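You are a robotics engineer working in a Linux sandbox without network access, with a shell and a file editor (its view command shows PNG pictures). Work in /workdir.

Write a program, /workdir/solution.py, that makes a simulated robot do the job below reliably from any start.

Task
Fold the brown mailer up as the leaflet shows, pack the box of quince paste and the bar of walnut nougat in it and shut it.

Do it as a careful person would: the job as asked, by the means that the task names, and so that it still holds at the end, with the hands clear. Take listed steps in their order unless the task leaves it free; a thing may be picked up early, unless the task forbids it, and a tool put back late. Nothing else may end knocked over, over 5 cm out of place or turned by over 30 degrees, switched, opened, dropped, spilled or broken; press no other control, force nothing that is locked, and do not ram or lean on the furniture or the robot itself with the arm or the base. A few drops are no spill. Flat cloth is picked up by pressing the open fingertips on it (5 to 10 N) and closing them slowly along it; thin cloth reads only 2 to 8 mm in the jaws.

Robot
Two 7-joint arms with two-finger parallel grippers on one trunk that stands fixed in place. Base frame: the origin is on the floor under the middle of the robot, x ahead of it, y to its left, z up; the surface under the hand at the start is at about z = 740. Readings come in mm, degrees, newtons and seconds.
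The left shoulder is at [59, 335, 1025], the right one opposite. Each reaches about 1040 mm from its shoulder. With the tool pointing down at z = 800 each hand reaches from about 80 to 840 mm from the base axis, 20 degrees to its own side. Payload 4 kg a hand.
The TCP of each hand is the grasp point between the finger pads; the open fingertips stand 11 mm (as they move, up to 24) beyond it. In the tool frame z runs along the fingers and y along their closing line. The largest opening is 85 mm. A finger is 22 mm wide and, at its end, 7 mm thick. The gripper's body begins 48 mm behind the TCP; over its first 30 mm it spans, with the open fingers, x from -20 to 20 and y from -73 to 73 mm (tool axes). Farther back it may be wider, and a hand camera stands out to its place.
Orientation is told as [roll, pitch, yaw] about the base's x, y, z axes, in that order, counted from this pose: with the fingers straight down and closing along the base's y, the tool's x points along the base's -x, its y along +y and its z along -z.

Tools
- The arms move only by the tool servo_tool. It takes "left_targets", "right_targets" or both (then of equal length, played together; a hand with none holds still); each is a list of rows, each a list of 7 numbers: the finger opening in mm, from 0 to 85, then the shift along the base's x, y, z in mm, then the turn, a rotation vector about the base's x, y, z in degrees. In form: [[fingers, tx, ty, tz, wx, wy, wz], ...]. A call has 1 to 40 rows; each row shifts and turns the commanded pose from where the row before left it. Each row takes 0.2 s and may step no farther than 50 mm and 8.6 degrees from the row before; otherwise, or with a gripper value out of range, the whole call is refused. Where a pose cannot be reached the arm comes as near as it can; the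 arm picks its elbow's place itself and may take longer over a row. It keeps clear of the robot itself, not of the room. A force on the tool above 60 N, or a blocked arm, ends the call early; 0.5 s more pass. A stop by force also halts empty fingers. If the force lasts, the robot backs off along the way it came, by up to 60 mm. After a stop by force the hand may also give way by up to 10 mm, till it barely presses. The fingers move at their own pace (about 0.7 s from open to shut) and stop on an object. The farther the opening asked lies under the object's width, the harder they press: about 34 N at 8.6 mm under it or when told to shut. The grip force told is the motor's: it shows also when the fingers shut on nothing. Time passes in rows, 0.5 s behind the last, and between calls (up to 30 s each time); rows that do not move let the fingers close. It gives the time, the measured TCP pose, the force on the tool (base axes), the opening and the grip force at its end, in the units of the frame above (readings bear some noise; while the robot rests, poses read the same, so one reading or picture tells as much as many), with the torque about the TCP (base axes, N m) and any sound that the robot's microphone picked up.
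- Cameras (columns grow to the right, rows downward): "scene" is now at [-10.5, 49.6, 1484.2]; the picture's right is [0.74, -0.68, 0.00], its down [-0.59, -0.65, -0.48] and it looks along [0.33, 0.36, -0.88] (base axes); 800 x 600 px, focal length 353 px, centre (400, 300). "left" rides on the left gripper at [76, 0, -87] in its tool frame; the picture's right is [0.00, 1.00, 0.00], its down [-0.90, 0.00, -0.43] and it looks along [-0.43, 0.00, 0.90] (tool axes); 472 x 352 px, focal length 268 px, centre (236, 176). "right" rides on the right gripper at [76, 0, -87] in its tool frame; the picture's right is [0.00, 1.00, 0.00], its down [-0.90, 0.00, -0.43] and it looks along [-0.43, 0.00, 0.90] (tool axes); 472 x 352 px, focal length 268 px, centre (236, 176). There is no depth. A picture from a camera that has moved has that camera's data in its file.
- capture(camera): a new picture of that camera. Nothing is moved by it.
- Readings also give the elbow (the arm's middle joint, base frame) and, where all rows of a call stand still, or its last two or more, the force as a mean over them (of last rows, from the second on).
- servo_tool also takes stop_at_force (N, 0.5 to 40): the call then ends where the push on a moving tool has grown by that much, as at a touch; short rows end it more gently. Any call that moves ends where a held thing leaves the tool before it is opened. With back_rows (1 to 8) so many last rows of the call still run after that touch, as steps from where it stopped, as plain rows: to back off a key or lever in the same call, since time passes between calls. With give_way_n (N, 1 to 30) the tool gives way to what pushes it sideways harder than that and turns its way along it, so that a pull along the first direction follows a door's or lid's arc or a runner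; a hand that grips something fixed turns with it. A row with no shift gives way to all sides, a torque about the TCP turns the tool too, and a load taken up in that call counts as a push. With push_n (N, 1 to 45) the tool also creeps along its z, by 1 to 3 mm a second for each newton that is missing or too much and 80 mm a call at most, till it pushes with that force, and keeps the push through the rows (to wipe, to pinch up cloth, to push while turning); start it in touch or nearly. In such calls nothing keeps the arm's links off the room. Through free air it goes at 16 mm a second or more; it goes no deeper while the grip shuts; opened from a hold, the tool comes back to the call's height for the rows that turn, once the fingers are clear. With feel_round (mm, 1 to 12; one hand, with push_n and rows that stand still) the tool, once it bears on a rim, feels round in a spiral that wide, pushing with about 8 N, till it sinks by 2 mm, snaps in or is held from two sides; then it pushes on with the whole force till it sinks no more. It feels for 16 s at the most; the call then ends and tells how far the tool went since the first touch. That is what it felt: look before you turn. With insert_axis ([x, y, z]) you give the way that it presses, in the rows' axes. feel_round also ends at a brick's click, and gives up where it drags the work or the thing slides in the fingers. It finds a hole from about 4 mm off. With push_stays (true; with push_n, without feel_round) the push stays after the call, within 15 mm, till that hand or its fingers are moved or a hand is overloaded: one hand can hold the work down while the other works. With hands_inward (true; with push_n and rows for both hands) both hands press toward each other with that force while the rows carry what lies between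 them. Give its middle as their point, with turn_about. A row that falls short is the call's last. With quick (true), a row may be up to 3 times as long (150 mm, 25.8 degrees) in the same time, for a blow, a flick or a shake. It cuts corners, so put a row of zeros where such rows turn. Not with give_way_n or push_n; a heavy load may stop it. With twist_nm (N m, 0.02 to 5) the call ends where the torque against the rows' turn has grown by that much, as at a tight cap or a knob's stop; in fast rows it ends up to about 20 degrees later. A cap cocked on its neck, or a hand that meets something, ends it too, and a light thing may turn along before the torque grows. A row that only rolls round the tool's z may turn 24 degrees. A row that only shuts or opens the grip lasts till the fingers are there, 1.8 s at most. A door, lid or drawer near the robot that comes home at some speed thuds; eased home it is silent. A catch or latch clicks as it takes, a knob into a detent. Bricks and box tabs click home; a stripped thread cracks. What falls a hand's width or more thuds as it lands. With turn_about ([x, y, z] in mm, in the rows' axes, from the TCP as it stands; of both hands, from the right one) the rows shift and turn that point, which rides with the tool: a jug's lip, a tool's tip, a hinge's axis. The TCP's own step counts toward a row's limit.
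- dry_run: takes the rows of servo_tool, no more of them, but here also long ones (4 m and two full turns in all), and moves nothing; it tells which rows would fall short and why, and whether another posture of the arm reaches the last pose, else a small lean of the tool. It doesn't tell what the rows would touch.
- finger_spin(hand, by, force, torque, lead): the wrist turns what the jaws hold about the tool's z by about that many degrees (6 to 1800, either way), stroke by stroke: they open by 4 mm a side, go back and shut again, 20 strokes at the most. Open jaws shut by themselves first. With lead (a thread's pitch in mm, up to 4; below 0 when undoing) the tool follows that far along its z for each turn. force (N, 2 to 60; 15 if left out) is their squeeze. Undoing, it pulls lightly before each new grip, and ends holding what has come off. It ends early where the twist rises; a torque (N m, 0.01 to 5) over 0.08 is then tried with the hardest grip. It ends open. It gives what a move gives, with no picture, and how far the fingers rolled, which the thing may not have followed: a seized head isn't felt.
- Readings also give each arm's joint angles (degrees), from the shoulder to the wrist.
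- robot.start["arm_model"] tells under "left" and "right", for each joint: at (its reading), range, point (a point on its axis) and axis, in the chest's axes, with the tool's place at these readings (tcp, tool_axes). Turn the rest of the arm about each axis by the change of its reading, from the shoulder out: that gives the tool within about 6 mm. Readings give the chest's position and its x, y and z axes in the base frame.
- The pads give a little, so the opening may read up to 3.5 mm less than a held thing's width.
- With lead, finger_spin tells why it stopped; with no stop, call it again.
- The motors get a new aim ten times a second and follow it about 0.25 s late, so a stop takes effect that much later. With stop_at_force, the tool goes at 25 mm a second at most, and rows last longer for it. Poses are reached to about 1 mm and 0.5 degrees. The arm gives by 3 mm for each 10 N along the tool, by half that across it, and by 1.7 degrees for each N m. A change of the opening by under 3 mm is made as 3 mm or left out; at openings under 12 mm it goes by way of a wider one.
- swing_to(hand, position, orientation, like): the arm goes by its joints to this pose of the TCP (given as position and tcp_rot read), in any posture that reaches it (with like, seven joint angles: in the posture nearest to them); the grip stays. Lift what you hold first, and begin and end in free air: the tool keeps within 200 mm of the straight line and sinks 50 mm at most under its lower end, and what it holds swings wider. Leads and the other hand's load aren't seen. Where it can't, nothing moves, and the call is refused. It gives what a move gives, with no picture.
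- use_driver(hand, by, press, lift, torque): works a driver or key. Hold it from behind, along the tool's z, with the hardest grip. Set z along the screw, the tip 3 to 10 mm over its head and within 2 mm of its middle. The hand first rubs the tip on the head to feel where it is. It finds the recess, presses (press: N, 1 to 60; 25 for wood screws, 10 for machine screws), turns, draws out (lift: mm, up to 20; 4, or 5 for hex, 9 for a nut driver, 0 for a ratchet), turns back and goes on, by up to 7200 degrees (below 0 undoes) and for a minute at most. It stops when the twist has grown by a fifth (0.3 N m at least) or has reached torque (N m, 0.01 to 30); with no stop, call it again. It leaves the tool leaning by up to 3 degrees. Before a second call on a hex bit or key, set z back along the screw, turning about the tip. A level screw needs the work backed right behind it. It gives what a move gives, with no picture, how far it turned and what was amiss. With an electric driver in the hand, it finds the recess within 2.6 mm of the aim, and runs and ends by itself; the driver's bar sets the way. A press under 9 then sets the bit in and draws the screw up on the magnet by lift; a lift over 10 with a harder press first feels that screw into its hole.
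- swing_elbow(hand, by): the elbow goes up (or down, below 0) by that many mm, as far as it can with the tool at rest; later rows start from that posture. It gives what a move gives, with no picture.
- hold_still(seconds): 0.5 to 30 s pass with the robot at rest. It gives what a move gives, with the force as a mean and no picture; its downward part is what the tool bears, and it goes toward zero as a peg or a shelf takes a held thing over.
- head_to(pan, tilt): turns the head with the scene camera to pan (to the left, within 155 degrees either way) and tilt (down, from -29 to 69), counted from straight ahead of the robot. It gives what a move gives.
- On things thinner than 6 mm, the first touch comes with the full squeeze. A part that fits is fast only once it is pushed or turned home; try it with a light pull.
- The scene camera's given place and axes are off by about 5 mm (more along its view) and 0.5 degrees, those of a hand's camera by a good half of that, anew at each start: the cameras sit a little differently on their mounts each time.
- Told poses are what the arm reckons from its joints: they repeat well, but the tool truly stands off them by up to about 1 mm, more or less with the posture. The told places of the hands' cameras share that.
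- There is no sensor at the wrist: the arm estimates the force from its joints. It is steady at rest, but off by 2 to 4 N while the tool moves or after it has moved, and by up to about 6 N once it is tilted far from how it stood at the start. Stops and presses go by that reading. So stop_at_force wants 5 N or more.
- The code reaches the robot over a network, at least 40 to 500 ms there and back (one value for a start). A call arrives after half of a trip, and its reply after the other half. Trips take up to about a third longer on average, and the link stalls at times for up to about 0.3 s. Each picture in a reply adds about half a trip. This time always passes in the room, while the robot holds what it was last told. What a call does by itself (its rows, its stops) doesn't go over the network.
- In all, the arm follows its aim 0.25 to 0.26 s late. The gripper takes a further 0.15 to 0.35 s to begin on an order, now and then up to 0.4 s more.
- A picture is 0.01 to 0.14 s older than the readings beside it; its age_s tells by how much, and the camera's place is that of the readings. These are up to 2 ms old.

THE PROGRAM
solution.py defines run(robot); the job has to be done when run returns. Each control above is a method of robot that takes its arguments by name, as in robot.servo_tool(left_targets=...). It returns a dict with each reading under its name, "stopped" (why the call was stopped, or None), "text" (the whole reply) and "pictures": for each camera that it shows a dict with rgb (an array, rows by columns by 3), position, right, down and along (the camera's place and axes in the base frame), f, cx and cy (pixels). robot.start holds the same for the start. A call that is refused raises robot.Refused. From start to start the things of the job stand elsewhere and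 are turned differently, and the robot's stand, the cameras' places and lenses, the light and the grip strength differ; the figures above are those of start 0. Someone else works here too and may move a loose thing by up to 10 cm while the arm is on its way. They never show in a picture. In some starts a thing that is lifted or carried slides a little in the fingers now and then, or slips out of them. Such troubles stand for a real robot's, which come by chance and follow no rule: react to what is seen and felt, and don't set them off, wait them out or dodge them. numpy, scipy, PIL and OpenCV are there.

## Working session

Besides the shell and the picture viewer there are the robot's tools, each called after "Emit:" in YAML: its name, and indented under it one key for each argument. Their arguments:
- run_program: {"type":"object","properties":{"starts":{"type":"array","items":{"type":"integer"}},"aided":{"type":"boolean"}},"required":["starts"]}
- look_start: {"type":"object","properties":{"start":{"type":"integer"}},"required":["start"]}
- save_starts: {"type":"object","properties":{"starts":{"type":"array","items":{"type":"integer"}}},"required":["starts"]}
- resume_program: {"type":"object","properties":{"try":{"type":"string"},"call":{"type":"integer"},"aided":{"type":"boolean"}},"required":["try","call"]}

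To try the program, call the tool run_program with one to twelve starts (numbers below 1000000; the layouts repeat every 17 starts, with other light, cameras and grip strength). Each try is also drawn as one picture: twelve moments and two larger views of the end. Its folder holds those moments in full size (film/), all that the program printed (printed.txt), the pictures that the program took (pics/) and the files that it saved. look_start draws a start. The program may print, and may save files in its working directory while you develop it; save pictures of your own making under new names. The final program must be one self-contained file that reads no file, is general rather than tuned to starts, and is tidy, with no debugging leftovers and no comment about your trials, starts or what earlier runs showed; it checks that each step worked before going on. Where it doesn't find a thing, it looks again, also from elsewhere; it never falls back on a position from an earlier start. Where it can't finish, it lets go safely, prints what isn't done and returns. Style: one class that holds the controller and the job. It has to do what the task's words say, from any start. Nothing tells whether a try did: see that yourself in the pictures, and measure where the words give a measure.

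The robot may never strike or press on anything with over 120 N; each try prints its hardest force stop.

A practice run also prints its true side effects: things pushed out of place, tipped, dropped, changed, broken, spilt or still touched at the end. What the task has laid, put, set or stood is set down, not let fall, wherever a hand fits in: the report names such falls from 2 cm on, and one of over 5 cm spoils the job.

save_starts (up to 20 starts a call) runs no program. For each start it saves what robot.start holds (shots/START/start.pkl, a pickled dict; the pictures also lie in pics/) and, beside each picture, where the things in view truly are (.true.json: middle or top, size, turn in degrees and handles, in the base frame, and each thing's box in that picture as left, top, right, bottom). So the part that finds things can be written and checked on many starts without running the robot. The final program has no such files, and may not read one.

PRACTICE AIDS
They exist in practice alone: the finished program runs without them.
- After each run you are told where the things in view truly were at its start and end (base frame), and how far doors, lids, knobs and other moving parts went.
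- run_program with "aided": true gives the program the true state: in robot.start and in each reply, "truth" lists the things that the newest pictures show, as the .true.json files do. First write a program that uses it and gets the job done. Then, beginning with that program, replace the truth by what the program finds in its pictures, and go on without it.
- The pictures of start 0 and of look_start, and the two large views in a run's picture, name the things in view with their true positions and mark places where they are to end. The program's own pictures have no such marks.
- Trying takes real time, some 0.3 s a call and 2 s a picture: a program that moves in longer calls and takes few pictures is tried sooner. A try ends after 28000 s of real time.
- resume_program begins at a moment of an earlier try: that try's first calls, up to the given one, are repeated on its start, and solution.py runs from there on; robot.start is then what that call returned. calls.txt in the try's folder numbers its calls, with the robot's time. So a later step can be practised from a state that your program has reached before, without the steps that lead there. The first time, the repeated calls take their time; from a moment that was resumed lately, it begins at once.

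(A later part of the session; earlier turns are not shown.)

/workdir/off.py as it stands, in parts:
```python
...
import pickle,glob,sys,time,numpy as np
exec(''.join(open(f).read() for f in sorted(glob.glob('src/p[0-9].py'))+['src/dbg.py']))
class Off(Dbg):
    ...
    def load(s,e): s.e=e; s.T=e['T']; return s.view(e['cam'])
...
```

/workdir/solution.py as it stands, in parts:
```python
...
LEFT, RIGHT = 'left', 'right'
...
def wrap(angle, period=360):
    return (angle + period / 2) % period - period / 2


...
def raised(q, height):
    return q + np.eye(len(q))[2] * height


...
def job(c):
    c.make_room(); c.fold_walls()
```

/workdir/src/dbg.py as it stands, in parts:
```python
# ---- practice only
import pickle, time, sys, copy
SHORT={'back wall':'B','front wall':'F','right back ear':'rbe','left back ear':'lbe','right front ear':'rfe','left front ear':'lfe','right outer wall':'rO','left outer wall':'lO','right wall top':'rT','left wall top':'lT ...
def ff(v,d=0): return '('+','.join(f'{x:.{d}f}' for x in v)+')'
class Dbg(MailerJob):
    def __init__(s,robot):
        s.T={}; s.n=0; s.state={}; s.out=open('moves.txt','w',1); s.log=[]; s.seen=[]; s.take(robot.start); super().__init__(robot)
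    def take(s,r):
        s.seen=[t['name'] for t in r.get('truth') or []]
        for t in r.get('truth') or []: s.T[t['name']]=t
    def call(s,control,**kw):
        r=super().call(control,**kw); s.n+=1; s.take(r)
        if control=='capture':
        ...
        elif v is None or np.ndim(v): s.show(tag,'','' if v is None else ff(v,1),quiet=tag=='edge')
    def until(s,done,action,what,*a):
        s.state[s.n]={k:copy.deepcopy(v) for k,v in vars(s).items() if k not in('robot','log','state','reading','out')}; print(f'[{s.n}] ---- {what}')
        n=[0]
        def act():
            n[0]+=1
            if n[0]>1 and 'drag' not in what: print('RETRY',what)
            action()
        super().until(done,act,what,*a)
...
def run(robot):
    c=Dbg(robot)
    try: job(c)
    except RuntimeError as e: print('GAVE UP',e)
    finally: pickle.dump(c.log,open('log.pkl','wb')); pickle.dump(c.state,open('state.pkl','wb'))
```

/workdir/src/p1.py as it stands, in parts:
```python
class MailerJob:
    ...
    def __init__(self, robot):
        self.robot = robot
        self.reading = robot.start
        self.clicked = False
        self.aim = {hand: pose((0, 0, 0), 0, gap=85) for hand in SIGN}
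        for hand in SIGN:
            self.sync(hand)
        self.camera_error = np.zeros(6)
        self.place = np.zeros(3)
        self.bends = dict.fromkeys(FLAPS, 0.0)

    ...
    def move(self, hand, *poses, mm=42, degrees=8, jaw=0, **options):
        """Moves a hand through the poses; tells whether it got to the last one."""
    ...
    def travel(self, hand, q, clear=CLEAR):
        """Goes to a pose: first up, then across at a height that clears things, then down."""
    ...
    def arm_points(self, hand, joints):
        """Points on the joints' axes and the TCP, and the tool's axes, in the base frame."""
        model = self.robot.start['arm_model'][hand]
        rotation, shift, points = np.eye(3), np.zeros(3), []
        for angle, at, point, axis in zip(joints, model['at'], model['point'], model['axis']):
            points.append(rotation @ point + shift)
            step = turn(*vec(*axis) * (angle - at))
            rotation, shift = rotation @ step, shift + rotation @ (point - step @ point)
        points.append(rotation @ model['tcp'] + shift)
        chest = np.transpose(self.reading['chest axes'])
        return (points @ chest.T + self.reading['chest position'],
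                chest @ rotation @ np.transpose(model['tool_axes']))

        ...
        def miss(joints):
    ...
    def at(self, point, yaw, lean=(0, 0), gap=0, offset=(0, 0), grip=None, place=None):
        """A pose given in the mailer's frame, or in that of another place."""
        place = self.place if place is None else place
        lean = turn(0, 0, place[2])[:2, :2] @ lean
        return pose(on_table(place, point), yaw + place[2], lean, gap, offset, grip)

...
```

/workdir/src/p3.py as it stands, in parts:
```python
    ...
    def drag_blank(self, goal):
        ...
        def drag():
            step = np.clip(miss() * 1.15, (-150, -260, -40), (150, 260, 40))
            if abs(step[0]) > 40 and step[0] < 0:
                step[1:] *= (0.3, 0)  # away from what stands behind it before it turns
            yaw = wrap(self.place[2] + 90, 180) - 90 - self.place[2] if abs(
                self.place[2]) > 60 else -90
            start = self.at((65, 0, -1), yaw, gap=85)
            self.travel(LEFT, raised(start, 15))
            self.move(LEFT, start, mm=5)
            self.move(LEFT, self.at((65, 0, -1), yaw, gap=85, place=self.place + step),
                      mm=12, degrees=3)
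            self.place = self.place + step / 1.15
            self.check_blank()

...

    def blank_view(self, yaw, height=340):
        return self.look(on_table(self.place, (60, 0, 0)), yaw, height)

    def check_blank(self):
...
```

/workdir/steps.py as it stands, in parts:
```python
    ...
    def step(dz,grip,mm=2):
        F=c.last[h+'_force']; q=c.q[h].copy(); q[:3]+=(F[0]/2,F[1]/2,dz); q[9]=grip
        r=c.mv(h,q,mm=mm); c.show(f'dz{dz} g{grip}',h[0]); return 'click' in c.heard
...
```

```bash
cd /workdir && grep -n "drag\|blank |" runs/076*/moves.txt | cut -c1-120 | sed -n 1,30p; python - <<'E'
import pickle,numpy as np
for e in pickle.load(open('/workdir/runs/076_start45/log.pkl','rb')): print(e['n'],e['T']['brown mailer']['centre'],e['T']['brown mailer']['yaw'],end=' | ')
E
ls -l --time-style=full-iso runs/076*/ | cut -c30-
```

```text
6:[8] blank | d(-1,3,-0) 
16:[20] drag:672 l(65.4,0.6,13.9) F(-0,-1,-1) g85.2 | d(-1,3,-0) 
17:[21] drag:673 l(65.6,0.8,2.6) F(0,-5,9) g85.6 | d(-1,3,-0) 
18:[22] drag:674 l(183.9,-185.3,1.9) F(2,0,6) g86.4 | d(-4,-205,17) 
20:[24] blank | d(-1,2,-1) 
21:[25] drag:672 l(65.2,-0.8,13.8) F(1,-2,0) g85.2 | d(-1,2,-1) 
22:[26] drag:673 l(65.2,-0.3,2.5) F(-3,-2,9) g85.6 | d(-1,2,-1) 
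23:[27] drag:674 l(112.3,-182.8,1.7) F(-1,3,7) g86.4 | d(2,-165,7) 
26:[30] blank | d(-1,2,0) 
27:[31] drag:672 l(64.9,-0.3,13.2) F(-0,-2,-0) g85.2 | d(-1,2,0) 
28:[32] drag:673 l(65.4,-0.1,2.4) F(-1,-3,10) g85.6 | d(-1,2,0) 
29:[33] drag:674 l(67.5,-6.5,2.6) F(-2,5,10) g85.6 | d(-0,-3,0) 
31:[35] blank | d(-1,1,-1) 
32:[36] drag:672 l(65.1,0.1,13.5) F(-0,-1,0) g85.2 | d(-1,1,-1) 
33:[37] drag:673 l(65.1,0.4,2.7) F(-1,0,9) g85.6 | d(-1,1,-1) 
34:[38] drag:674 l(66.3,-2.4,2.5) F(-2,2,9) g85.6 | d(-1,1,0) 
36:[40] blank | d(-1,1,0) 
37:[41] drag:672 l(64.8,0.1,12.8) F(2,-1,0) g85.2 | d(-1,1,0) 
38:[42] drag:673 l(65.0,0.1,2.4) F(-2,-2,9) g85.6 | d(-1,1,0) 
39:[43] drag:674 l(65.8,-2.1,2.4) F(-0,1,12) g86.0 | d(-1,1,0) 
41:[45] blank | d(-1,2,0) 
42:[46] drag:672 l(65.1,-0.1,14.1) F(-1,-1,-1) g85.2 | d(-1,2,0) 
43:[47] drag:673 l(65.4,0.4,2.7) F(-1,-2,9) g85.6 | d(-1,2,0) 
44:[48] drag:674 l(65.8,-2.1,2.5) F(1,0,8) g85.6 | d(-1,2,0) 
46:[50] blank | d(-1,1,0) 
47:[51] drag:672 l(65.1,0.4,12.9) F(0,-2,-2) g85.2 | d(-1,1,0) 
48:[52] drag:673 l(66.1,0.2,2.6) F(-0,-2,8) g85.6 | d(-1,1,0) 
49:[53] drag:674 l(66.2,-1.9,2.5) F(-1,1,9) g85.6 | d(-1,1,0) 
51:[55] blank | d(-1,2,0) 
52:[56] drag:672 l(65.8,0.1,13.7) F(-1,-3,1) g85.2 | d(-1,2,0) 
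6 [404.0, 635.0, 741.0] -120.0 | 8 [404.0, 635.0, 741.0] -120.0 | 10 [404.0, 635.0, 741.0] -120.0 | 12 [404.0, 635.0, 741.0] -120.0 | 19 [404.0, 635.0, 741.0] -120.0 | 24 [401.0, 427.0, 742.0] -103.0 | 30 [404.0, 260.0, 742.0] -95.0 | 35 [405.0, 255.0, 742.0] -95.0 | 40 [405.0, 254.0, 742.0] -94.0 | 45 [405.0, 254.0, 742.0] -94.0 | 50 [405.0, 254.0, 742.0] -94.0 | 55 [405.0, 254.0, 742.0] -94.0 | 60 [405.0, 254.0, 742.0] -94.0 | 65 [404.0, 253.0, 742.0] -94.0 | 70 [404.0, 253.0, 742.0] -94.0 | 
441 1970-01-01 00:00:00.000000000 +0000 calls.txt
096 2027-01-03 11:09:24.116281524 +0000 film
747 1970-01-01 00:00:00.000000000 +0000 film.png
534 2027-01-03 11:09:04.289373305 +0000 log.pkl
776 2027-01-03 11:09:04.284280800 +0000 moves.txt
096 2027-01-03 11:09:03.459183645 +0000 pics
402 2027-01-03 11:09:04.284280800 +0000 printed.txt
280 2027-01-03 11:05:15.376585440 +0000 solution.py
996 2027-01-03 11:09:04.292781075 +0000 state.pkl
```

```bash
cd /workdir && python - <<'E'
s=open('src/p3.py').read()
a=s.index("            step = np.clip(miss() * 1.15"); b=s.index("    def blank_view")
s=s[:a]+'''            step = np.clip(miss(), (-120, -220, -35), (120, 220, 35))
            if step[0] < -30:
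                step[1:] *= (0.3, 0)  # away from what stands behind it, before it turns
            stroke = 1.25 * step + np.clip(step, (-3, -3, -3), (3, 3, 3))  # the fingertips slip
            yaw = wrap(self.place[2], 180) - self.place[2] - 90
            yaw -= 180 * (yaw + self.place[2] > -85)
            start = self.at((65, 0, -2), yaw, gap=85)
            self.travel(LEFT, raised(start, 15))
            self.move(LEFT, start, mm=5)
            self.move(LEFT, self.at((65, 0, -2), yaw, gap=85, place=self.place + stroke),
                      mm=12, degrees=3)
            self.place = self.place + step
            self.check_blank()

        self.until(lambda: (abs(miss()) < (5, 9, 3.5)).all(), drag, 'drag the blank', 10)

'''+s[b:]
s=s.replace("""            yaw = wrap(self.place[2], 180) - self.place[2] - 90
            yaw -= 180 * (yaw + self.place[2] > -85)
""","""            yaw = wrap(self.place[2] + 230 - 90, 180) - 230 - self.place[2]
""")
open('src/p3.py','w').write(s)
s=open('src/dbg.py').read()
s=s.replace("    c=Dbg(robot)\n","""    c=Dbg(robot)
    if STATE:
        vars(c).update(pickle.loads(zlib.decompress(base64.b64decode(STATE)))); c.take(robot.start)
""").replace("sys, copy","sys, copy, zlib, base64\nSTATE=None")
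s=s.replace("s.state[s.n]={k:copy.deepcopy(v) for k,v in vars(s).items() if k not in('robot','log','state','reading','out')}; print(f'[{s.n}] ---- {what}')","if done(): return\n        s.mark(what)")
s=s.replace("    def until(s,","""    def mark(s,what):
        s.state[s.n]={k:copy.deepcopy(v) for k,v in vars(s).items() if k not in('robot','log','state','out')}; s.state[s.n]['reading']={k:v for k,v in s.reading.items() if k!='pictures'}; print(f'[{s.n}] ---- {what}')
    def until(s,""")
s=s.replace("    try: job(c)\n","    try: job(c); c.mark('end')\n")
s=s.replace("class Dbg(MailerJob):","class Dbg(MailerJob):")
open('src/dbg.py','w').write(s)
s=open('src/p1.py').read()
s=s.replace("self.robot.start['arm_model'][hand]","self.arm_model[hand]").replace("        self.reading = robot.start\n","        self.reading = robot.start\n        self.arm_model = robot.start.get('arm_model')\n")
open('src/p1.py','w').write(s)
E
cat > mk <<'E'
#!/bin/bash
# mk JOB [RUN CALL]
cd /workdir; cat src/p[0-9].py src/dbg.py ex/$1.py > solution.py
if [ -n "$2" ]; then python - <<P >> solution.py
import pickle,glob,zlib,base64
print('STATE=',base64.b64encode(zlib.compress(pickle.dumps(pickle.load(open(glob.glob('runs/$2*/state.pkl')[0],'rb'))[$3]))))
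P
fi
python -m py_compile solution.py
E
cat > mv.sh <<'E'
#!/bin/bash
# mv.sh RUN FROM TO
awk -F'[][]' -v a=$2 -v b=$3 '$2>=a && $2<=b' $(ls -d /workdir/runs/$1*/ | tail -1)moves.txt | cut -c1-${4:-190}
E
chmod +x mv.sh; ./mk m2
```

```text
(no output)
```

Emit:
run_program:
  starts: [45]
  aided: true

```text
start 45: the program ran to its end; ended at 626 s after 188 calls; force stops 2, the hardest at 74 N; side effects: gift tray was pushed out of place; picture: runs/077_start45/film.png
truly, at the start (base frame, mm): brown mailer middle [404.0, 635.0, 741.0], turned -120.0 degrees; box of quince paste middle [386.0, 152.0, 753.0], turned 49.0 degrees; brown mailer inside top [408.0, 633.0, 743.0], turned -120.0 degrees; bar of walnut nougat middle [457.0, 253.0, 753.0], turned 60.0 degrees; brown mailer back wall middle [481.0, 590.0, 741.0], turned to -0.0 degrees (shut 90.0, open 0.0); walnut sweets tray middle [425.0, 208.0, 746.0], turned -35.0 degrees; brown mailer lid middle [557.0, 545.0, 741.0], turned to -0.0 degrees (shut 90.0, open 0.0); brown mailer right back ear middle [422.0, 491.0, 741.0], turned to 0.0 degrees (shut 90.0, open 0.0); brown mailer left back ear middle [538.0, 690.0, 741.0], turned to 0.0 degrees (shut 90.0, open 0.0); brown mailer right outer wall middle [341.0, 526.0, 741.0], turned to -0.0 degrees (shut 90.0, open 0.0); brown mailer right lid wing middle [503.0, 454.0, 741.0], turned to 0.0 degrees (shut 90.0, open 0.0); brown mailer left outer wall middle [468.0, 743.0, 741.0], turned to -0.0 degrees (shut 90.0, open 0.0); brown mailer left lid wing middle [610.0, 637.0, 741.0], turned to 0.0 degrees (shut 90.0, open 0.0); brown mailer front wall middle [328.0, 679.0, 741.0], turned to 0.0 degrees (shut 90.0, open 0.0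); brown mailer right wall top middle [322.0, 495.0, 741.0], turned to 0.0 degrees (shut 90.0, open 0.0); brown mailer left wall top middle [486.0, 774.0, 741.0], turned to 0.0 degrees (shut 90.0, open 0.0)
truly, at the end (base frame, mm): brown mailer middle [374.0, 239.0, 741.0], turned -96.0 degrees; box of quince paste middle [703.0, 8.0, 753.0], turned -6.0 degrees; brown mailer inside top [378.0, 239.0, 743.0], turned -96.0 degrees; bar of walnut nougat middle [827.0, 8.0, 753.0], turned 5.0 degrees; brown mailer left lid wing middle [486.0, 333.0, 852.0], turned to 1.4 degrees (shut 90.0, open 0.0); brown mailer tuck flap middle [518.0, 223.0, 923.0], turned to -10.0 degrees (shut 90.0, open 0.0); brown mailer left front ear middle [344.0, 341.0, 777.0], turned to 72.1 degrees (shut 90.0, open 0.0); brown mailer lid middle [474.0, 228.0, 852.0], turned to -11.5 degrees (shut 90.0, open 0.0); brown mailer left back ear middle [457.0, 345.0, 770.0], turned to -11.9 degrees (shut 90.0, open 0.0); brown mailer left wall top middle [392.0, 400.0, 742.0], turned to 0.8 degrees (shut 90.0, open 0.0); brown mailer left outer wall middle [388.0, 364.0, 742.0], turned to 0.0 degrees (shut 90.0, open 0.0); brown mailer front wall middle [310.0, 246.0, 773.0], turned to 76.2 degrees (shut 90.0, open 0.0); brown mailer left inner wall middle [396.0, 435.0, 742.0], turned to 0.1 degrees (shut 90.0, open 0.0); brown mailer back wall middle [439.0, 232.0, 773.0], turned to 73.1 degrees (shut 90.0, open 0.0); brown mailer right lid wing middle [463.0, 122.0, 852.0], turned to 0.0 degrees (shut 90.0, open 0.0); brown mailer right front ear middle [288.0, 135.0, 769.0], turned to -23.5 degrees (shut 90.0, open 0.0)
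truly, parts that move: brown mailer back wall turns from 90 (shut) to 0 (open) degrees: -0 at the start, -0 to 148.6 on the way, 73.1 at the end; brown mailer lid turns from 90 (shut) to 0 (open) degrees: -0 at the start, -57.4 to 36.8 on the way, -11.5 at the end; brown mailer right back ear turns from 90 (shut) to 0 (open) degrees: 0 at the start, -24.9 to 0 on the way, -11.8 at the end; brown mailer left back ear turns from 90 (shut) to 0 (open) degrees: 0 at the start, -24.9 to 0.1 on the way, -11.9 at the end; brown mailer right outer wall turns from 90 (shut) to 0 (open) degrees: -0 at the start, -0 to 3.2 on the way, 0 at the end; brown mailer right lid wing turns from 90 (shut) to 0 (open) degrees: 0 at the start, 0 to 0.1 on the way, 0 at the end; brown mailer left outer wall turns from 90 (shut) to 0 (open) degrees: -0 at the start, -0 to 3.6 on the way, 0 at the end; brown mailer left lid wing turns from 90 (shut) to 0 (open) degrees: 0 at the start, -6.9 to 10.4 on the way, 1.4 at the end
[8] blank | d(-1,3,-0) 
[8] spots | d(-1,3,-0) (252.8,-73.4,405.8,245.0,0.0)
[12] ---- slide the tray
[19] ---- drag the blank
[24] blank | d(-1,2,-0) 
[30] blank | d(-1,2,-0) 
[36] calibrated | d(1.0,1.1,0.0) (-2.1,-1.8,4.8,0.1,-0.0,0.1)
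[36] ---- fold the front wall
[55] check | d(0.7,-0.5,0.1)  SEEN F-1
RETRY fold the front wall
[74] check | d(0.5,-0.0,-0.0) F81 rfe-24 lfe-24 SEEN F81
[74] ---- fold the back wall
[105] check | d(5.0,8.0,-0.9) B69 F81 rbe-6 lbe-6 rfe-24 lfe-24 L-16 SEEN B30 L62 F85
RETRY fold the back wall
[138] check | d(28.6,0.3,-2.5) B70 F81 rbe-6 lbe-6 rfe-24 lfe-24 L-8 T-8 SEEN B52 L73 F113
RETRY fold the back wall
[173] check | d(2.8,-5.4,-0.0) B76 F81 rbe-12 lbe-12 rfe-24 lfe-24 L-10 T-10 SEEN B222 L-114 F118
[173] ---- fold the left ears
[181] fold_ear:822 l(16.9,119.9,7.1) F(-1,-2,4) g0.0 | d(5,-6,-1) B75 F81 rbe-12 lbe-12 rfe-24 lfe-24 L-11 !!stopped in row 11 (left hand): the force on the tool passed its limit 
[182] fold_ear:823 l(27.8,114.1,7.2) F(-0,-2,4) g0.0 | d(11,-14,-3) B74 F81 rbe-12 lbe-12 rfe-24 lfe-24 L-11 !!stopped in row 4 (left hand): the force on the tool passed its limit a
[188] look:526 l(-17.6,122.5,310.9) F(-0,-1,-0) g85.2 | d(10,-20,-2) B73 F76 lbe-12 rfe-24 lfe72 L-12 T-10 !!Noneleft hand out of reach, approached as far as the arm can: row 16 (row 16: joint 6, 7 at its end (1 is at the shoulder); short by 3.0 mm and 5.0 degrees)
GAVE UP the left hand could not get to [ 376.  283. 1040.]
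```

```bash
cd /workdir; ls; wc -l src/*.py; cat src/p0.py
```

```text
__pycache__
ex
film.py
geo.py
last
lib.py
maps.py
mk
mont.py
mv.sh
off.py
pics
runs
shots
solution.py
src
start0
steps.py
util.py
v1.py
v2.py
v3.py
w1.py
w2.py
w3.py
w4.py
w5.py
   57 src/dbg.py
  191 src/p0.py
  171 src/p1.py
  220 src/p2.py
  387 src/p3.py
   32 src/p4.py
 1058 total
"""Folds the mailer, packs the quince paste and the nougat in it, and shuts it.

Lengths are in mm, angles in degrees, forces in N. The mailer's frame has its origin on the
table under the middle of the mailer's floor, with X toward the lid and Y to the left.
A "place" is (x, y, heading) of a thing on the table, in the base frame.
"""
import cv2
import numpy as np
from scipy.optimize import least_squares
from scipy.spatial.transform import Rotation

LEFT, RIGHT = 'left', 'right'
SIGN = {LEFT: 1, RIGHT: -1}
OTHER = {LEFT: RIGHT, RIGHT: LEFT}
TABLE = 740.0
DOWN = np.diag([-1.0, 1.0, -1.0])
ARM_REACH = 716  # from shoulder to wrist, with a little to spare
WRIST_TO_TCP = 310
YAW_ALONG = {LEFT: -360, RIGHT: 0}  # jaws close along Y, camera toward the robot
YAW_ACROSS = {LEFT: -270, RIGHT: -90}  # jaws close along X, camera toward the other hand
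ELBOW_OUT = {LEFT: (-35, 55, -45, 90, 40, 55, 0), RIGHT: (35, 45, -30, 80, 25, 60, 0)}

# Entries of a hand's pose vector, see pose().
YAW, GAP, GRIP = 3, 6, 9

TRAY, QUINCE, NOUGAT = 'tray', 'box of quince paste', 'bar of walnut nougat'
SIZE = {TRAY: (240, 140, 12), QUINCE: (75, 50, 19), NOUGAT: (100, 32, 18)}
TRAY_FLOOR = 4
CARD = 3
LID_HINGE = np.array([57.6, 66.4])  # X and height, once the walls are up
LID_LENGTH = 109.7
CLEAR = 270  # fingertips this high pass over the standing lid
CARD_TINT = 0.11  # how much yellower than the table the card looks, see tint()

PLAN_STEP = 4  # a grid over the table, for searching and for finding room
PLAN = np.dstack(np.meshgrid(np.arange(40, 1240, PLAN_STEP), np.arange(-800, 1280, PLAN_STEP)))


def vec(*values):
    return np.array(values, float)


def unit(angle):
    return vec(np.cos(np.radians(angle)), np.sin(np.radians(angle)))


def bearing(direction):
    return np.degrees(np.arctan2(direction[1], direction[0]))


def wrap(angle, period=360):
    return (angle + period / 2) % period - period / 2


def turn(*rotation_vector):
    return Rotation.from_rotvec(rotation_vector, degrees=True).as_matrix()


def chain(lengths, bends):
    """End of a row of hinged panels, seen along the hinges."""
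    return sum(length * unit(angle) for length, angle in zip(lengths, np.cumsum(bends)))


def on_table(place, points):
    """Base-frame coordinates of points given in the frame of a place."""
    return np.asarray(points, float) @ turn(0, 0, place[2]).T + (place[0], place[1], TABLE)


def pose(point, yaw, lean=(0, 0), gap=0, offset=(0, 0), grip=None):
    """A hand's pose as a vector that can be interpolated.

    point lies level with the fingertips, offset (tool x, y) from their middle. lean is the
    way and the angle by which the wrist leans. gap is the opening that the fingers will
    have, grip the opening that is asked for.
    """
    return vec(*point, yaw, *lean, gap, *offset, gap if grip is None else grip)


RIGHT_PARK = pose((330, -480, TABLE + 310), -70)


def raised(q, height):
    return q + np.eye(len(q))[2] * height


def jaws(q, gap, grip=None):
    q = q.copy()
    q[GAP], q[GRIP] = gap, gap if grip is None else grip
    return q


def tip_in_tool(q):
    """The pose's point in the tool frame: the fingertips advance as they close."""
    return vec(q[7], q[8], np.sqrt(57 ** 2 - (q[GAP] / 2 - 5.5) ** 2) - 32.6)


def tool_frame(q):
    axes = turn(-q[5], q[4], 0) @ turn(0, 0, q[YAW]) @ DOWN
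    return q[:3] - axes @ tip_in_tool(q), axes


def lean_and_yaw(rotation):
    """Splits a rotation of the upright hand into a yaw and a following lean."""
    wrist = rotation[:, 2]
    lean = unit(bearing(wrist)) * np.degrees(np.arccos(np.clip(wrist[2], -1, 1)))
    return lean, bearing((turn(lean[1], -lean[0], 0) @ rotation)[:, 0])


def rectangle(x0, x1, y0, y1):
    return [(x0, y0), (x1, y0), (x1, y1), (x0, y1)]


def prism(outline, bottom, top):
    return np.array([(x, y, z) for x, y in outline for z in (bottom, top)], float)


def block(name, place, floor=0):
    length, width, height = SIZE[name]
    outline = rectangle(-length / 2, length / 2, -width / 2, width / 2)
    return on_table(place, prism(outline, floor, floor + height))


def on_lid(lid, along, tuck=0, down=0, out=0):
    """(X, height) of a point along the lid, down the tuck flap and out from their face."""
    return LID_HINGE + chain((along, down, out), (90 + lid, tuck, -90))


def flat_blank():
    """The flaps of the blank: name -> (parent, point of the hinge, way out, outline)."""
    tuck = [(231.3, 78), (270, 78), (284, 72), (290, 58)]
    ear = [(59, 90), (119, 90), (119, 108), (112, 130), (100, 142), (59, 142)]
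    wing = [(124, 82), (132, 101), (148, 119), (168, 133), (186, 139), (203, 135), (212, 120),
            (222, 82)]
    flaps = {
        'front wall': ('floor', (-56.5, 0), 180, rectangle(-121, -56.5, -90, 90)),
        'back wall': ('floor', (56.6, 0), 0, rectangle(56.6, 121.6, -90, 90)),
        'lid': ('back wall', (121.6, 0), 0, rectangle(121.6, 231.3, -82, 82)),
        'tuck flap': ('lid', (231.3, 0), 0, tuck + [(x, -y) for x, y in tuck]),
    }
    for side, sign in SIGN.items():
        for name, parent, hinge, outline in (
                ('front ear', 'front wall', 90, [(-x, y) for x, y in ear]),
                ('back ear', 'back wall', 90, ear),
                ('lid wing', 'lid', 82, wing),
                ('outer wall', 'floor', 93.2, rectangle(-57, 57, 93.2, 158.3)),
                ('wall top', f'{side} outer wall', 158.3, rectangle(-57, 57, 158.3, 165.2)),
                ('inner wall', f'{side} wall top', 165.2, rectangle(-54, 54, 165.2, 228))):
            flaps[f'{side} {name}'] = (parent, (0, sign * hinge), sign * 90,
                                       [(x, sign * y) for x, y in outline])
    return flaps


FLAPS = flat_blank()


def mailer_panels(place, bends):
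    """Corner points of every panel, with the hinges bent as given."""
    moves = {'floor': (np.eye(3), np.zeros(3))}
    panels = [prism(rectangle(-56.5, 56.6, -93.2, 93.2), 0, CARD)]
    for name, (parent, hinge, way, outline) in FLAPS.items():
        rotation, shift = moves[parent]
        bend, pivot = turn(*unit(way - 90) * bends[name], 0), vec(*hinge, CARD / 2)
        moves[name] = rotation @ bend, shift + rotation @ (pivot - bend @ pivot)
        panels.append(prism(outline, 0, CARD) @ moves[name][0].T + moves[name][1])
    return [on_table(place, panel) for panel in panels]


def smooth(image, sigma):
    return cv2.GaussianBlur(image.astype(np.float32), (0, 0), sigma)


def grown(mask, pixels):
    """A mask widened by so many pixels, or narrowed where that is below 0."""
    disc = cv2.getStructuringElement(cv2.MORPH_ELLIPSE, (2 * abs(pixels) + 1,) * 2)
    return (cv2.dilate if pixels > 0 else cv2.erode)(mask.astype(np.uint8), disc) > 0


def painted(size, point_sets):
    """The union of the convex hulls of sets of (column, row) points, with soft edges."""
    canvas = np.zeros((2 * size[0], 2 * size[1]), np.uint8)
    for points in point_sets:
        hull = cv2.convexHull(np.round(np.clip(2 * points + 0.5, -9e3, 9e3) * 16).astype(np.int32))
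        cv2.fillConvexPoly(canvas, hull, 255, shift=4)
    return cv2.resize(canvas, size[::-1], interpolation=cv2.INTER_AREA).astype(np.float32) / 255


def plan_mask(bodies):
    """What the bodies cover on the plan of the table."""
    return painted(PLAN.shape[:2], [(body[:, :2] - PLAN[0, 0]) / PLAN_STEP for body in bodies])
```

```bash
cd /workdir; cat src/p1.py
```

```text
class MailerJob:
    """The controller of both arms, their cameras, and the job."""

    def __init__(self, robot):
        self.robot = robot
        self.reading = robot.start
        self.arm_model = robot.start.get('arm_model')
        self.clicked = False
        self.aim = {hand: pose((0, 0, 0), 0, gap=85) for hand in SIGN}
        for hand in SIGN:
            self.sync(hand)
        self.camera_error = np.zeros(6)
        self.place = np.zeros(3)
        self.bends = dict.fromkeys(FLAPS, 0.0)

    # ------------------------------------------------------------------ arms

    def call(self, control, **arguments):
        reply = getattr(self.robot, control)(**arguments)
        self.reading = {**self.reading, **reply}
        self.clicked |= any(line.startswith('heard') and 'click' in line
                            for line in reply['text'].splitlines())
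        return reply

    def gap(self, hand):
        return self.reading[hand + '_finger_gap']

    def force(self, hand):
        return vec(*self.reading[hand + '_force'])

    def measured(self, hand):
        """Where the hand is, in the terms of the pose that it was last sent to."""
        q = self.aim[hand].copy()
        rotation = Rotation.from_euler('xyz', self.reading[hand + '_tcp_rot'],
                                       degrees=True).as_matrix()
        q[4:6], yaw = lean_and_yaw(rotation)
        q[YAW] += wrap(yaw - q[YAW])
        q[:3] = self.reading[hand + '_position'] + rotation @ DOWN @ tip_in_tool(q)
        return q

    def sync(self, hand):
        self.aim[hand] = self.measured(hand)

    def rows(self, hand, poses, mm, degrees, jaw):
        """Servo rows through the poses. With jaw, the opening changes along the way."""
        rows, start = [], self.aim[hand]
        for end in poses:
            frames = [tool_frame(q) for q in np.linspace(start, end, 5)]
            count = abs(end[GRIP] - start[GRIP]) / jaw if jaw else 1
            for (p0, axes0), (p1, axes1) in zip(frames, frames[1:]):
                angle = np.degrees(Rotation.from_matrix(axes1 @ axes0.T).magnitude())
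                count = max(count, 1, 4 * np.linalg.norm(p1 - p0) / mm, 4 * angle / degrees)
            steps = np.linspace(start, end, int(np.ceil(count - 1e-6)) + 1)
            for q0, q1 in zip(steps, steps[1:]):
                (p0, axes0), (p1, axes1) = tool_frame(q0), tool_frame(q1)
                spin = Rotation.from_matrix(axes1 @ axes0.T).as_rotvec(degrees=True)
                opening = np.clip((q1 if jaw else end)[GRIP], 0, 85)
                rows.append(vec(opening, *(p1 - p0), *spin).tolist())
            start = end
        return rows

    def move(self, hand, *poses, mm=42, degrees=8, jaw=0, **options):
        """Moves a hand through the poses; tells whether it got to the last one."""
        rows = self.rows(hand, poses, mm, degrees, jaw)
        for first in range(0, len(rows), 40):
            reply = self.call('servo_tool', **{hand + '_targets': rows[first:first + 40]},
                              **options)
            short = 'out of reach' in reply['text']
            if reply['stopped'] or short:
                break
        self.aim[hand] = poses[-1].copy()
        if reply['stopped'] or short or 'push_n' in options:
            self.sync(hand)
        if reply['stopped']:
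            self.sync(OTHER[hand])
        if 'left the tool' in (reply['stopped'] or ''):
            nearest = np.argmin([np.linalg.norm(q[:3] - self.aim[hand][:3]) for q in poses])
            return self.move(hand, *poses[nearest:], mm=mm, degrees=degrees, jaw=jaw, **options)
        return not (reply['stopped'] or short)

    def set_jaws(self, hand, gap, grip=None):
        q = jaws(self.aim[hand], gap, grip)
        self.move(hand, q, q, q)

    def press(self, hand, force):
        """Presses along the tool, and keeps the push until this hand moves again."""
        self.move(hand, *[self.aim[hand]] * 5, push_n=force, push_stays=True)

    def rise(self, hand, height):
        """Straight up, to at least this height over the table."""
        self.sync(hand)
        self.move(hand, raised(self.aim[hand], max(0, TABLE + height - self.aim[hand][2])))
        self.sync(hand)

    def shoulder(self, hand):
        return self.arm_points(hand, self.reading[hand + '_joint angles'])[0][1]

    def headroom(self, hand, q):
        """How much higher than this pose the arm reaches; below 0 if it does not reach it."""
        position, axes = tool_frame(q)
        wrist = position - WRIST_TO_TCP * axes[:, 2] - self.shoulder(hand)
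        spare = ARM_REACH ** 2 - wrist[:2] @ wrist[:2]
        return np.sqrt(spare) - wrist[2] if spare > 0 else -1

    def travel(self, hand, q, clear=CLEAR):
        """Goes to a pose: first up, then across at a height that clears things, then down."""
        self.sync(hand)
        now = self.aim[hand]
        top = max(now[2], q[2], TABLE + clear)
        way = [raised(end, np.clip(self.headroom(hand, end), 0, top - end[2])) for end in (now, q)]
        if not self.move(hand, *way, q) and np.linalg.norm(self.aim[hand][:3] - q[:3]) > 25:
            raise RuntimeError(f'the {hand} hand could not get to {q[:3].round()}')

    def park_right(self):
        """Takes the right hand out to its own side."""
        self.rise(RIGHT, 130)
        self.travel(RIGHT, RIGHT_PARK, 0) if self.aim[RIGHT][1] < -200 else self.move(
            RIGHT, jaws(self.aim[RIGHT], 0) - np.eye(10)[1] * 160, RIGHT_PARK)

    def arm_points(self, hand, joints):
        """Points on the joints' axes and the TCP, and the tool's axes, in the base frame."""
        model = self.arm_model[hand]
        rotation, shift, points = np.eye(3), np.zeros(3), []
        for angle, at, point, axis in zip(joints, model['at'], model['point'], model['axis']):
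            points.append(rotation @ point + shift)
            step = turn(*vec(*axis) * (angle - at))
            rotation, shift = rotation @ step, shift + rotation @ (point - step @ point)
        points.append(rotation @ model['tcp'] + shift)
        chest = np.transpose(self.reading['chest axes'])
        return (points @ chest.T + self.reading['chest position'],
                chest @ rotation @ np.transpose(model['tool_axes']))

    def posture(self, hand, q, elbow):
        """Joint angles for a pose, with the elbow swivelled outward by the given angle."""
        position, axes = tool_frame(q)

        def miss(joints):
            points, tool = self.arm_points(hand, joints)
            reach, upper_arm = points[5] - points[1], points[3] - points[1]
            out = np.cross((0, 0, 1), reach)
            top = np.cross(reach, out) / np.linalg.norm(reach)
            swivel = SIGN[hand] * bearing((upper_arm @ top, upper_arm @ out))
            twist = Rotation.from_matrix(tool @ axes.T).as_rotvec(degrees=True)
            return np.r_[points[7] - position, 5 * twist, (swivel - elbow) / 2]

        seeds = [vec(*ELBOW_OUT[hand][:6], roll) for roll in range(-180, 180, 45)]
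        seed = min(seeds, key=lambda joints: abs(miss(joints)[3:6]).sum())
        bounds = (-170, 0, -170, 2, -170, 0, -360), (170, 126, 170, 145, 170, 117, 360)
        return wrap(least_squares(miss, seed, bounds=bounds).x)

    def swing(self, hand, q, elbow):
        """Goes to a pose in free air by the joints, which also sets the elbow."""
        position, axes = tool_frame(q)
        orientation = Rotation.from_matrix(axes @ DOWN).as_euler('xyz', degrees=True)
        self.call('swing_to', hand=hand, position=position.tolist(),
                  orientation=orientation.tolist(), like=self.posture(hand, q, elbow).tolist())
        self.aim[hand] = jaws(q, self.aim[hand][GAP])
        self.sync(hand)
        self.move(hand, q)

    def at(self, point, yaw, lean=(0, 0), gap=0, offset=(0, 0), grip=None, place=None):
        """A pose given in the mailer's frame, or in that of another place."""
        place = self.place if place is None else place
        lean = turn(0, 0, place[2])[:2, :2] @ lean
        return pose(on_table(place, point), yaw + place[2], lean, gap, offset, grip)

    def tilted(self, point, yaw, tilt, side, gap=0, offset=(0, 0), grip=None):
        """Like at(), with the wrist leant by side toward +Y and then by tilt toward -X."""
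        lean, twist = lean_and_yaw(turn(0, -tilt, 0) @ turn(-side, 0, 0))
        return self.at(point, yaw + twist, lean, gap, offset, grip)
```

```bash
cd /workdir; cat src/p2.py
```

```text
    # ------------------------------------------------------------------ cameras

    def view(self, camera):
        """A new picture, with its colours as (red, yellow, light) against the table's."""
        view = dict(self.call('capture', camera=camera)['pictures'][camera], camera=camera)
        red, green, blue = np.log(smooth(view['rgb'], 0.8) + 2).transpose(2, 0, 1)
        colour = np.array([red - green, green - blue, green])
        wood = (colour[0] > 0.15) & (colour[0] < 0.45) & (colour[1] < 0.75)
        if wood.mean() < 0.01:
            raise RuntimeError(f'the {camera} camera shows no table')
        wood &= green > np.percentile(green[wood], 90) - 0.35
        tint = colour[1] - 2 * colour[0]
        wood &= tint < np.percentile(tint[wood], 50)
        view['colour'] = colour - np.median(colour[:, wood], axis=1)[:, None, None]
        return view

    def pixels(self, view, points, error=None):
        """Where points show in a view. error is how the left camera sits off its mount."""
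        local = (points - view['position']) @ np.transpose([view[axis] for axis in
                                                            ('right', 'down', 'along')])
        if view['camera'] == LEFT:
            error = self.camera_error if error is None else error
            local = (local - error[:3]) @ turn(*error[3:])
        spread = view['f'] * local[..., :2] / np.maximum(local[..., 2:], 1)
        return spread + (view['cx'] - 0.5, view['cy'] - 0.5)

    def silhouette(self, view, bodies, error=None):
        return painted(view['rgb'].shape[:2], [self.pixels(view, body, error) for body in bodies])

    def on_plan(self, view, image, height=0):
        """An image of a view, laid onto the plan at a height over the table."""
        grid = self.pixels(view, np.dstack([PLAN, np.full(PLAN.shape[:2], TABLE + height)]))
        return cv2.remap(image.astype(np.float32), grid.astype(np.float32), None, cv2.INTER_LINEAR)

    @staticmethod
    def tint(view):
        """How card-like each pixel is, whatever its shade, and where table or card show."""
        red, yellow, light = view['colour']
        wood = (abs(red) < 0.11) & (yellow > -0.14) & (yellow < 0.35) & (light > -0.65)
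        return yellow - 2 * red, grown(grown(grown(wood, 1), -1), -2)

    def card_clue(self, view, bodies):
        """1 for card and 0 for table around the expected bodies, and where that is known."""
        tint, known = self.tint(view)
        expected = smooth(self.silhouette(view, bodies), 1.2)
        known &= smooth(expected, 16) > 0.002
        if known.sum() < 500:
            return tint, known * 0
        rows, columns = np.indices(tint.shape) / 300
        terms = np.dstack([expected, rows ** 0, rows, columns, rows ** 2, rows * columns,
                           columns ** 2])
        used = known
        for _ in range(3):
            factors = np.linalg.lstsq(terms[used], tint[used], rcond=None)[0]
            used = known & (abs(smooth((tint - terms @ factors) * known, 2)) < CARD_TINT / 2)
        contrast = np.clip(factors[0], 0.7 * CARD_TINT, 1.5 * CARD_TINT)
        return np.clip((tint - terms[..., 1:] @ factors[1:]) / contrast, -0.5, 1.5), known

    @staticmethod
    def thing_clue(view, name):
        """1 where the tray or a sweet shows and 0 beside it, and where that is known."""
        red, yellow, light = view['colour']
        white = (red < -0.13) & (light > 0.1)
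        orange = (yellow > 0.5) & (red > 0.1) & (light > -1.2)
        robot = grown((red < -0.07) & (light < -1.2), 2)
        if name == TRAY:
            known = ~grown((red < -0.11) | orange, 1) & ~robot
            return np.clip((-0.25 - light) / 0.45, 0, 1), known
        if name == QUINCE:
            return np.maximum(orange, 0.7 * white), ~robot & (orange | ~grown(white, 2))
        return grown(grown(white, 4), -4) * 1.0, ~robot

    def fit(self, views, clue, model, start, spread, step):
        """The values for which the model's silhouettes agree best with the views.

        model gives bodies and a camera error for the values. spread is how far from start
        they are expected, step a change that moves an edge by about a pixel.
        """
        values, start = vec(*start), vec(*start)
        for blur in (6, 3, 1.5):
            clues = [clue(view, model(values)[0]) for view in views]

            def miss(v):
                bodies, error = model(v)
                parts = [smooth(known * (self.silhouette(view, bodies, error) - evidence), blur)
                         for view, (evidence, known) in zip(views, clues)]
                return np.concatenate([part[::2, ::2].ravel() * blur ** 0.5 for part in parts]
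                                      + [(v - start) / spread])

            for _ in range(4):
                now = miss(values)
                slopes = np.transpose([miss(values + d) - miss(values - d) for d in np.diag(step)])
                change = 2 * np.linalg.solve(slopes.T @ slopes, slopes.T @ now)
                values = values - np.clip(change, -3 * blur, 3 * blur) * step
                if abs(change).max() < 0.1 * blur:
                    break
        return values

    @staticmethod
    def search(evidence, bodies_at, headings):
        """The place on the plan where a shape stands out most from its surroundings."""
        best = (-np.inf, None)
        middle = PLAN[PLAN.shape[0] // 2, PLAN.shape[1] // 2]
        for heading in headings:
            shape = plan_mask(bodies_at((*middle, heading)))
            ring = grown(shape > 0.5, 5) & (shape < 0.1)
            score = cv2.filter2D(evidence, -1, shape / shape.sum() - ring / np.float32(ring.sum()),
                                 borderType=cv2.BORDER_CONSTANT)
            spot = np.unravel_index(score.argmax(), score.shape)
            if score[spot] > best[0]:
                best = score[spot], vec(*PLAN[spot], heading)
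        return best

    def find_blank(self, view):
        """The place of the flat blank in a view of the whole table, or None."""
        tint, known = self.tint(view)
        evidence = self.on_plan(view, np.clip(tint / CARD_TINT, -0.5, 1.5) * known)
        score, place = self.search(evidence, lambda place: mailer_panels(place, self.bends),
                                   range(-180, 180, 6))
        self.note('blank', score)
        return place if score > 0.4 else None

    def find_thing(self, view, name):
        """The place of the tray or of a sweet in a view, or None."""
        floor = 0 if name == TRAY else TRAY_FLOOR
        evidence, known = self.thing_clue(view, name)
        seen = known * (2 * evidence - 1) if name == TRAY else evidence
        score, place = self.search(self.on_plan(view, seen, floor + SIZE[name][2]),
                                   lambda place: [block(name, place)], range(0, 180, 10))
        self.note(name, score)
        if score < {TRAY: 0.9, QUINCE: 0.5, NOUGAT: 0.65}[name]:
            return None
        corners = slice(1, None, 2) if name == NOUGAT else slice(None)  # only its top is white
        return self.fit([view], lambda *_: (evidence, known),
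                        lambda place: ([block(name, place, floor)[corners]], None),
                        place, (20, 20, 15), (0.8, 0.8, 1))

    def fit_mailer(self, views, hinges=(), calibrate=False):
        """Updates the mailer's place and the named hinges, or the left camera's error."""
        def model(values):
            bends = {**self.bends, **dict(zip(hinges, values[3:]))}
            return mailer_panels(values[:3], bends), values[3:] if calibrate else None

        if calibrate:
            rest = self.camera_error, [3] * 3 + [0.35] * 3, [1] * 3 + [0.2] * 3
        else:
            rest = [self.bends[name] for name in hinges], [12] * len(hinges), [1.5] * len(hinges)
        values = self.fit(views, self.card_clue, model, np.r_[self.place, rest[0]],
                          np.r_[30, 30, 10, rest[1]], np.r_[1, 1, 0.4, rest[2]])
        self.place = values[:3]
        self.bends.update(zip(hinges, values[3:]))
        if calibrate:
            self.camera_error = values[3:]

    def look(self, point, yaw, height):
        """A view of a point on the table, with the left fingertips this high over it."""
        point = vec(*point[:2], TABLE)
        offset = vec(*unit(yaw) * (50 - 0.25 * height), height)
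        for angle in range(0, 45, 3):
            lean = angle * unit(bearing(self.shoulder(LEFT) - point))
            q = pose(point + turn(-lean[1], lean[0], 0) @ offset, yaw, lean, 85)
            if self.headroom(LEFT, q) > 0:
                break
        self.travel(LEFT, q)
        return self.view(LEFT)

    def check_mailer(self, hinges, point=(20, 0), yaw=-270, height=280):
        """Looks at the mailer and measures the hinges: name -> the angles it may stand at."""
        view = self.look(on_table(self.place, (*point, 0)), yaw + self.place[2], height)
        for _ in range(2):
            evidence, known = self.card_clue(view, mailer_panels(self.place, self.bends))
            for name, angles in hinges.items():
                def mismatch(angle):
                    shape = self.silhouette(view, mailer_panels(self.place,
                                                                {**self.bends, name: angle}))
                    return (known * (shape - evidence) ** 2).sum() + abs(angle - self.bends[name])

                self.bends[name] = min([self.bends[name], *angles], key=mismatch)
            self.fit_mailer([view], list(hinges))
        self.note('check', hinges)

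    def survey(self):
        """Finds the blank, the tray and the free part of the table, with the arms aside."""
        self.swing(RIGHT, RIGHT_PARK, 15)
        self.swing(LEFT, pose((450, 600, TABLE + 340), -90), 45)
        for pan, tilt in ((22, 55), (45, 50), (-5, 50), (22, 35)):
            self.call('head_to', pan=pan, tilt=tilt)
            view = self.view('scene')
            blank, self.tray = self.find_blank(view), self.find_thing(view, TRAY)
            if blank is not None and self.tray is not None:
                break
        else:
            raise RuntimeError('the blank and the tray were not both found')
        self.place = blank
        self.fit_mailer([view])
        self.map_table(view)

    def map_table(self, view):
        """Finds the table's front and right edges, and what stands on the table."""
        def edge(profile, coordinates, inside, least):
            step = abs(profile[:, 4:] - profile[:, :-4]).T @ (3, 2, 1)
            peaks = coordinates[3:-2][(step[1:] > least) & (step[1:] > step[:-1])]
            if not (peaks < inside).any():
                raise RuntimeError('an edge of the table was not found')
            return peaks[peaks < inside].max()

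        colour = np.array([self.on_plan(view, part) for part in view['colour']])
        x, y = PLAN[0, :, 0], PLAN[:, 0, 1]
        tray = block(TRAY, self.tray)
        things = grown(plan_mask(mailer_panels(self.place, self.bends) + [tray]) > 0, 3)
        near = (x > self.place[0] - 120) & (x < self.place[0] + 280)
        self.right_edge = edge(np.median(colour[:, :, near], 2), y, tray[:, 1].min() - 15, 0.4)
        near = (y > self.right_edge + 30) & (y < self.right_edge + 600)
        self.front_edge = edge(np.median(colour[:, near], 1), x, self.place[0] - 80, 0.56)
        standing = (smooth(colour[0], 1) < -0.14) & ~things & (x > self.front_edge + 40)
        self.blocked = grown(grown(standing & (y[:, None] > self.right_edge + 40), 8), -8)

    def note(self, *a): pass
```

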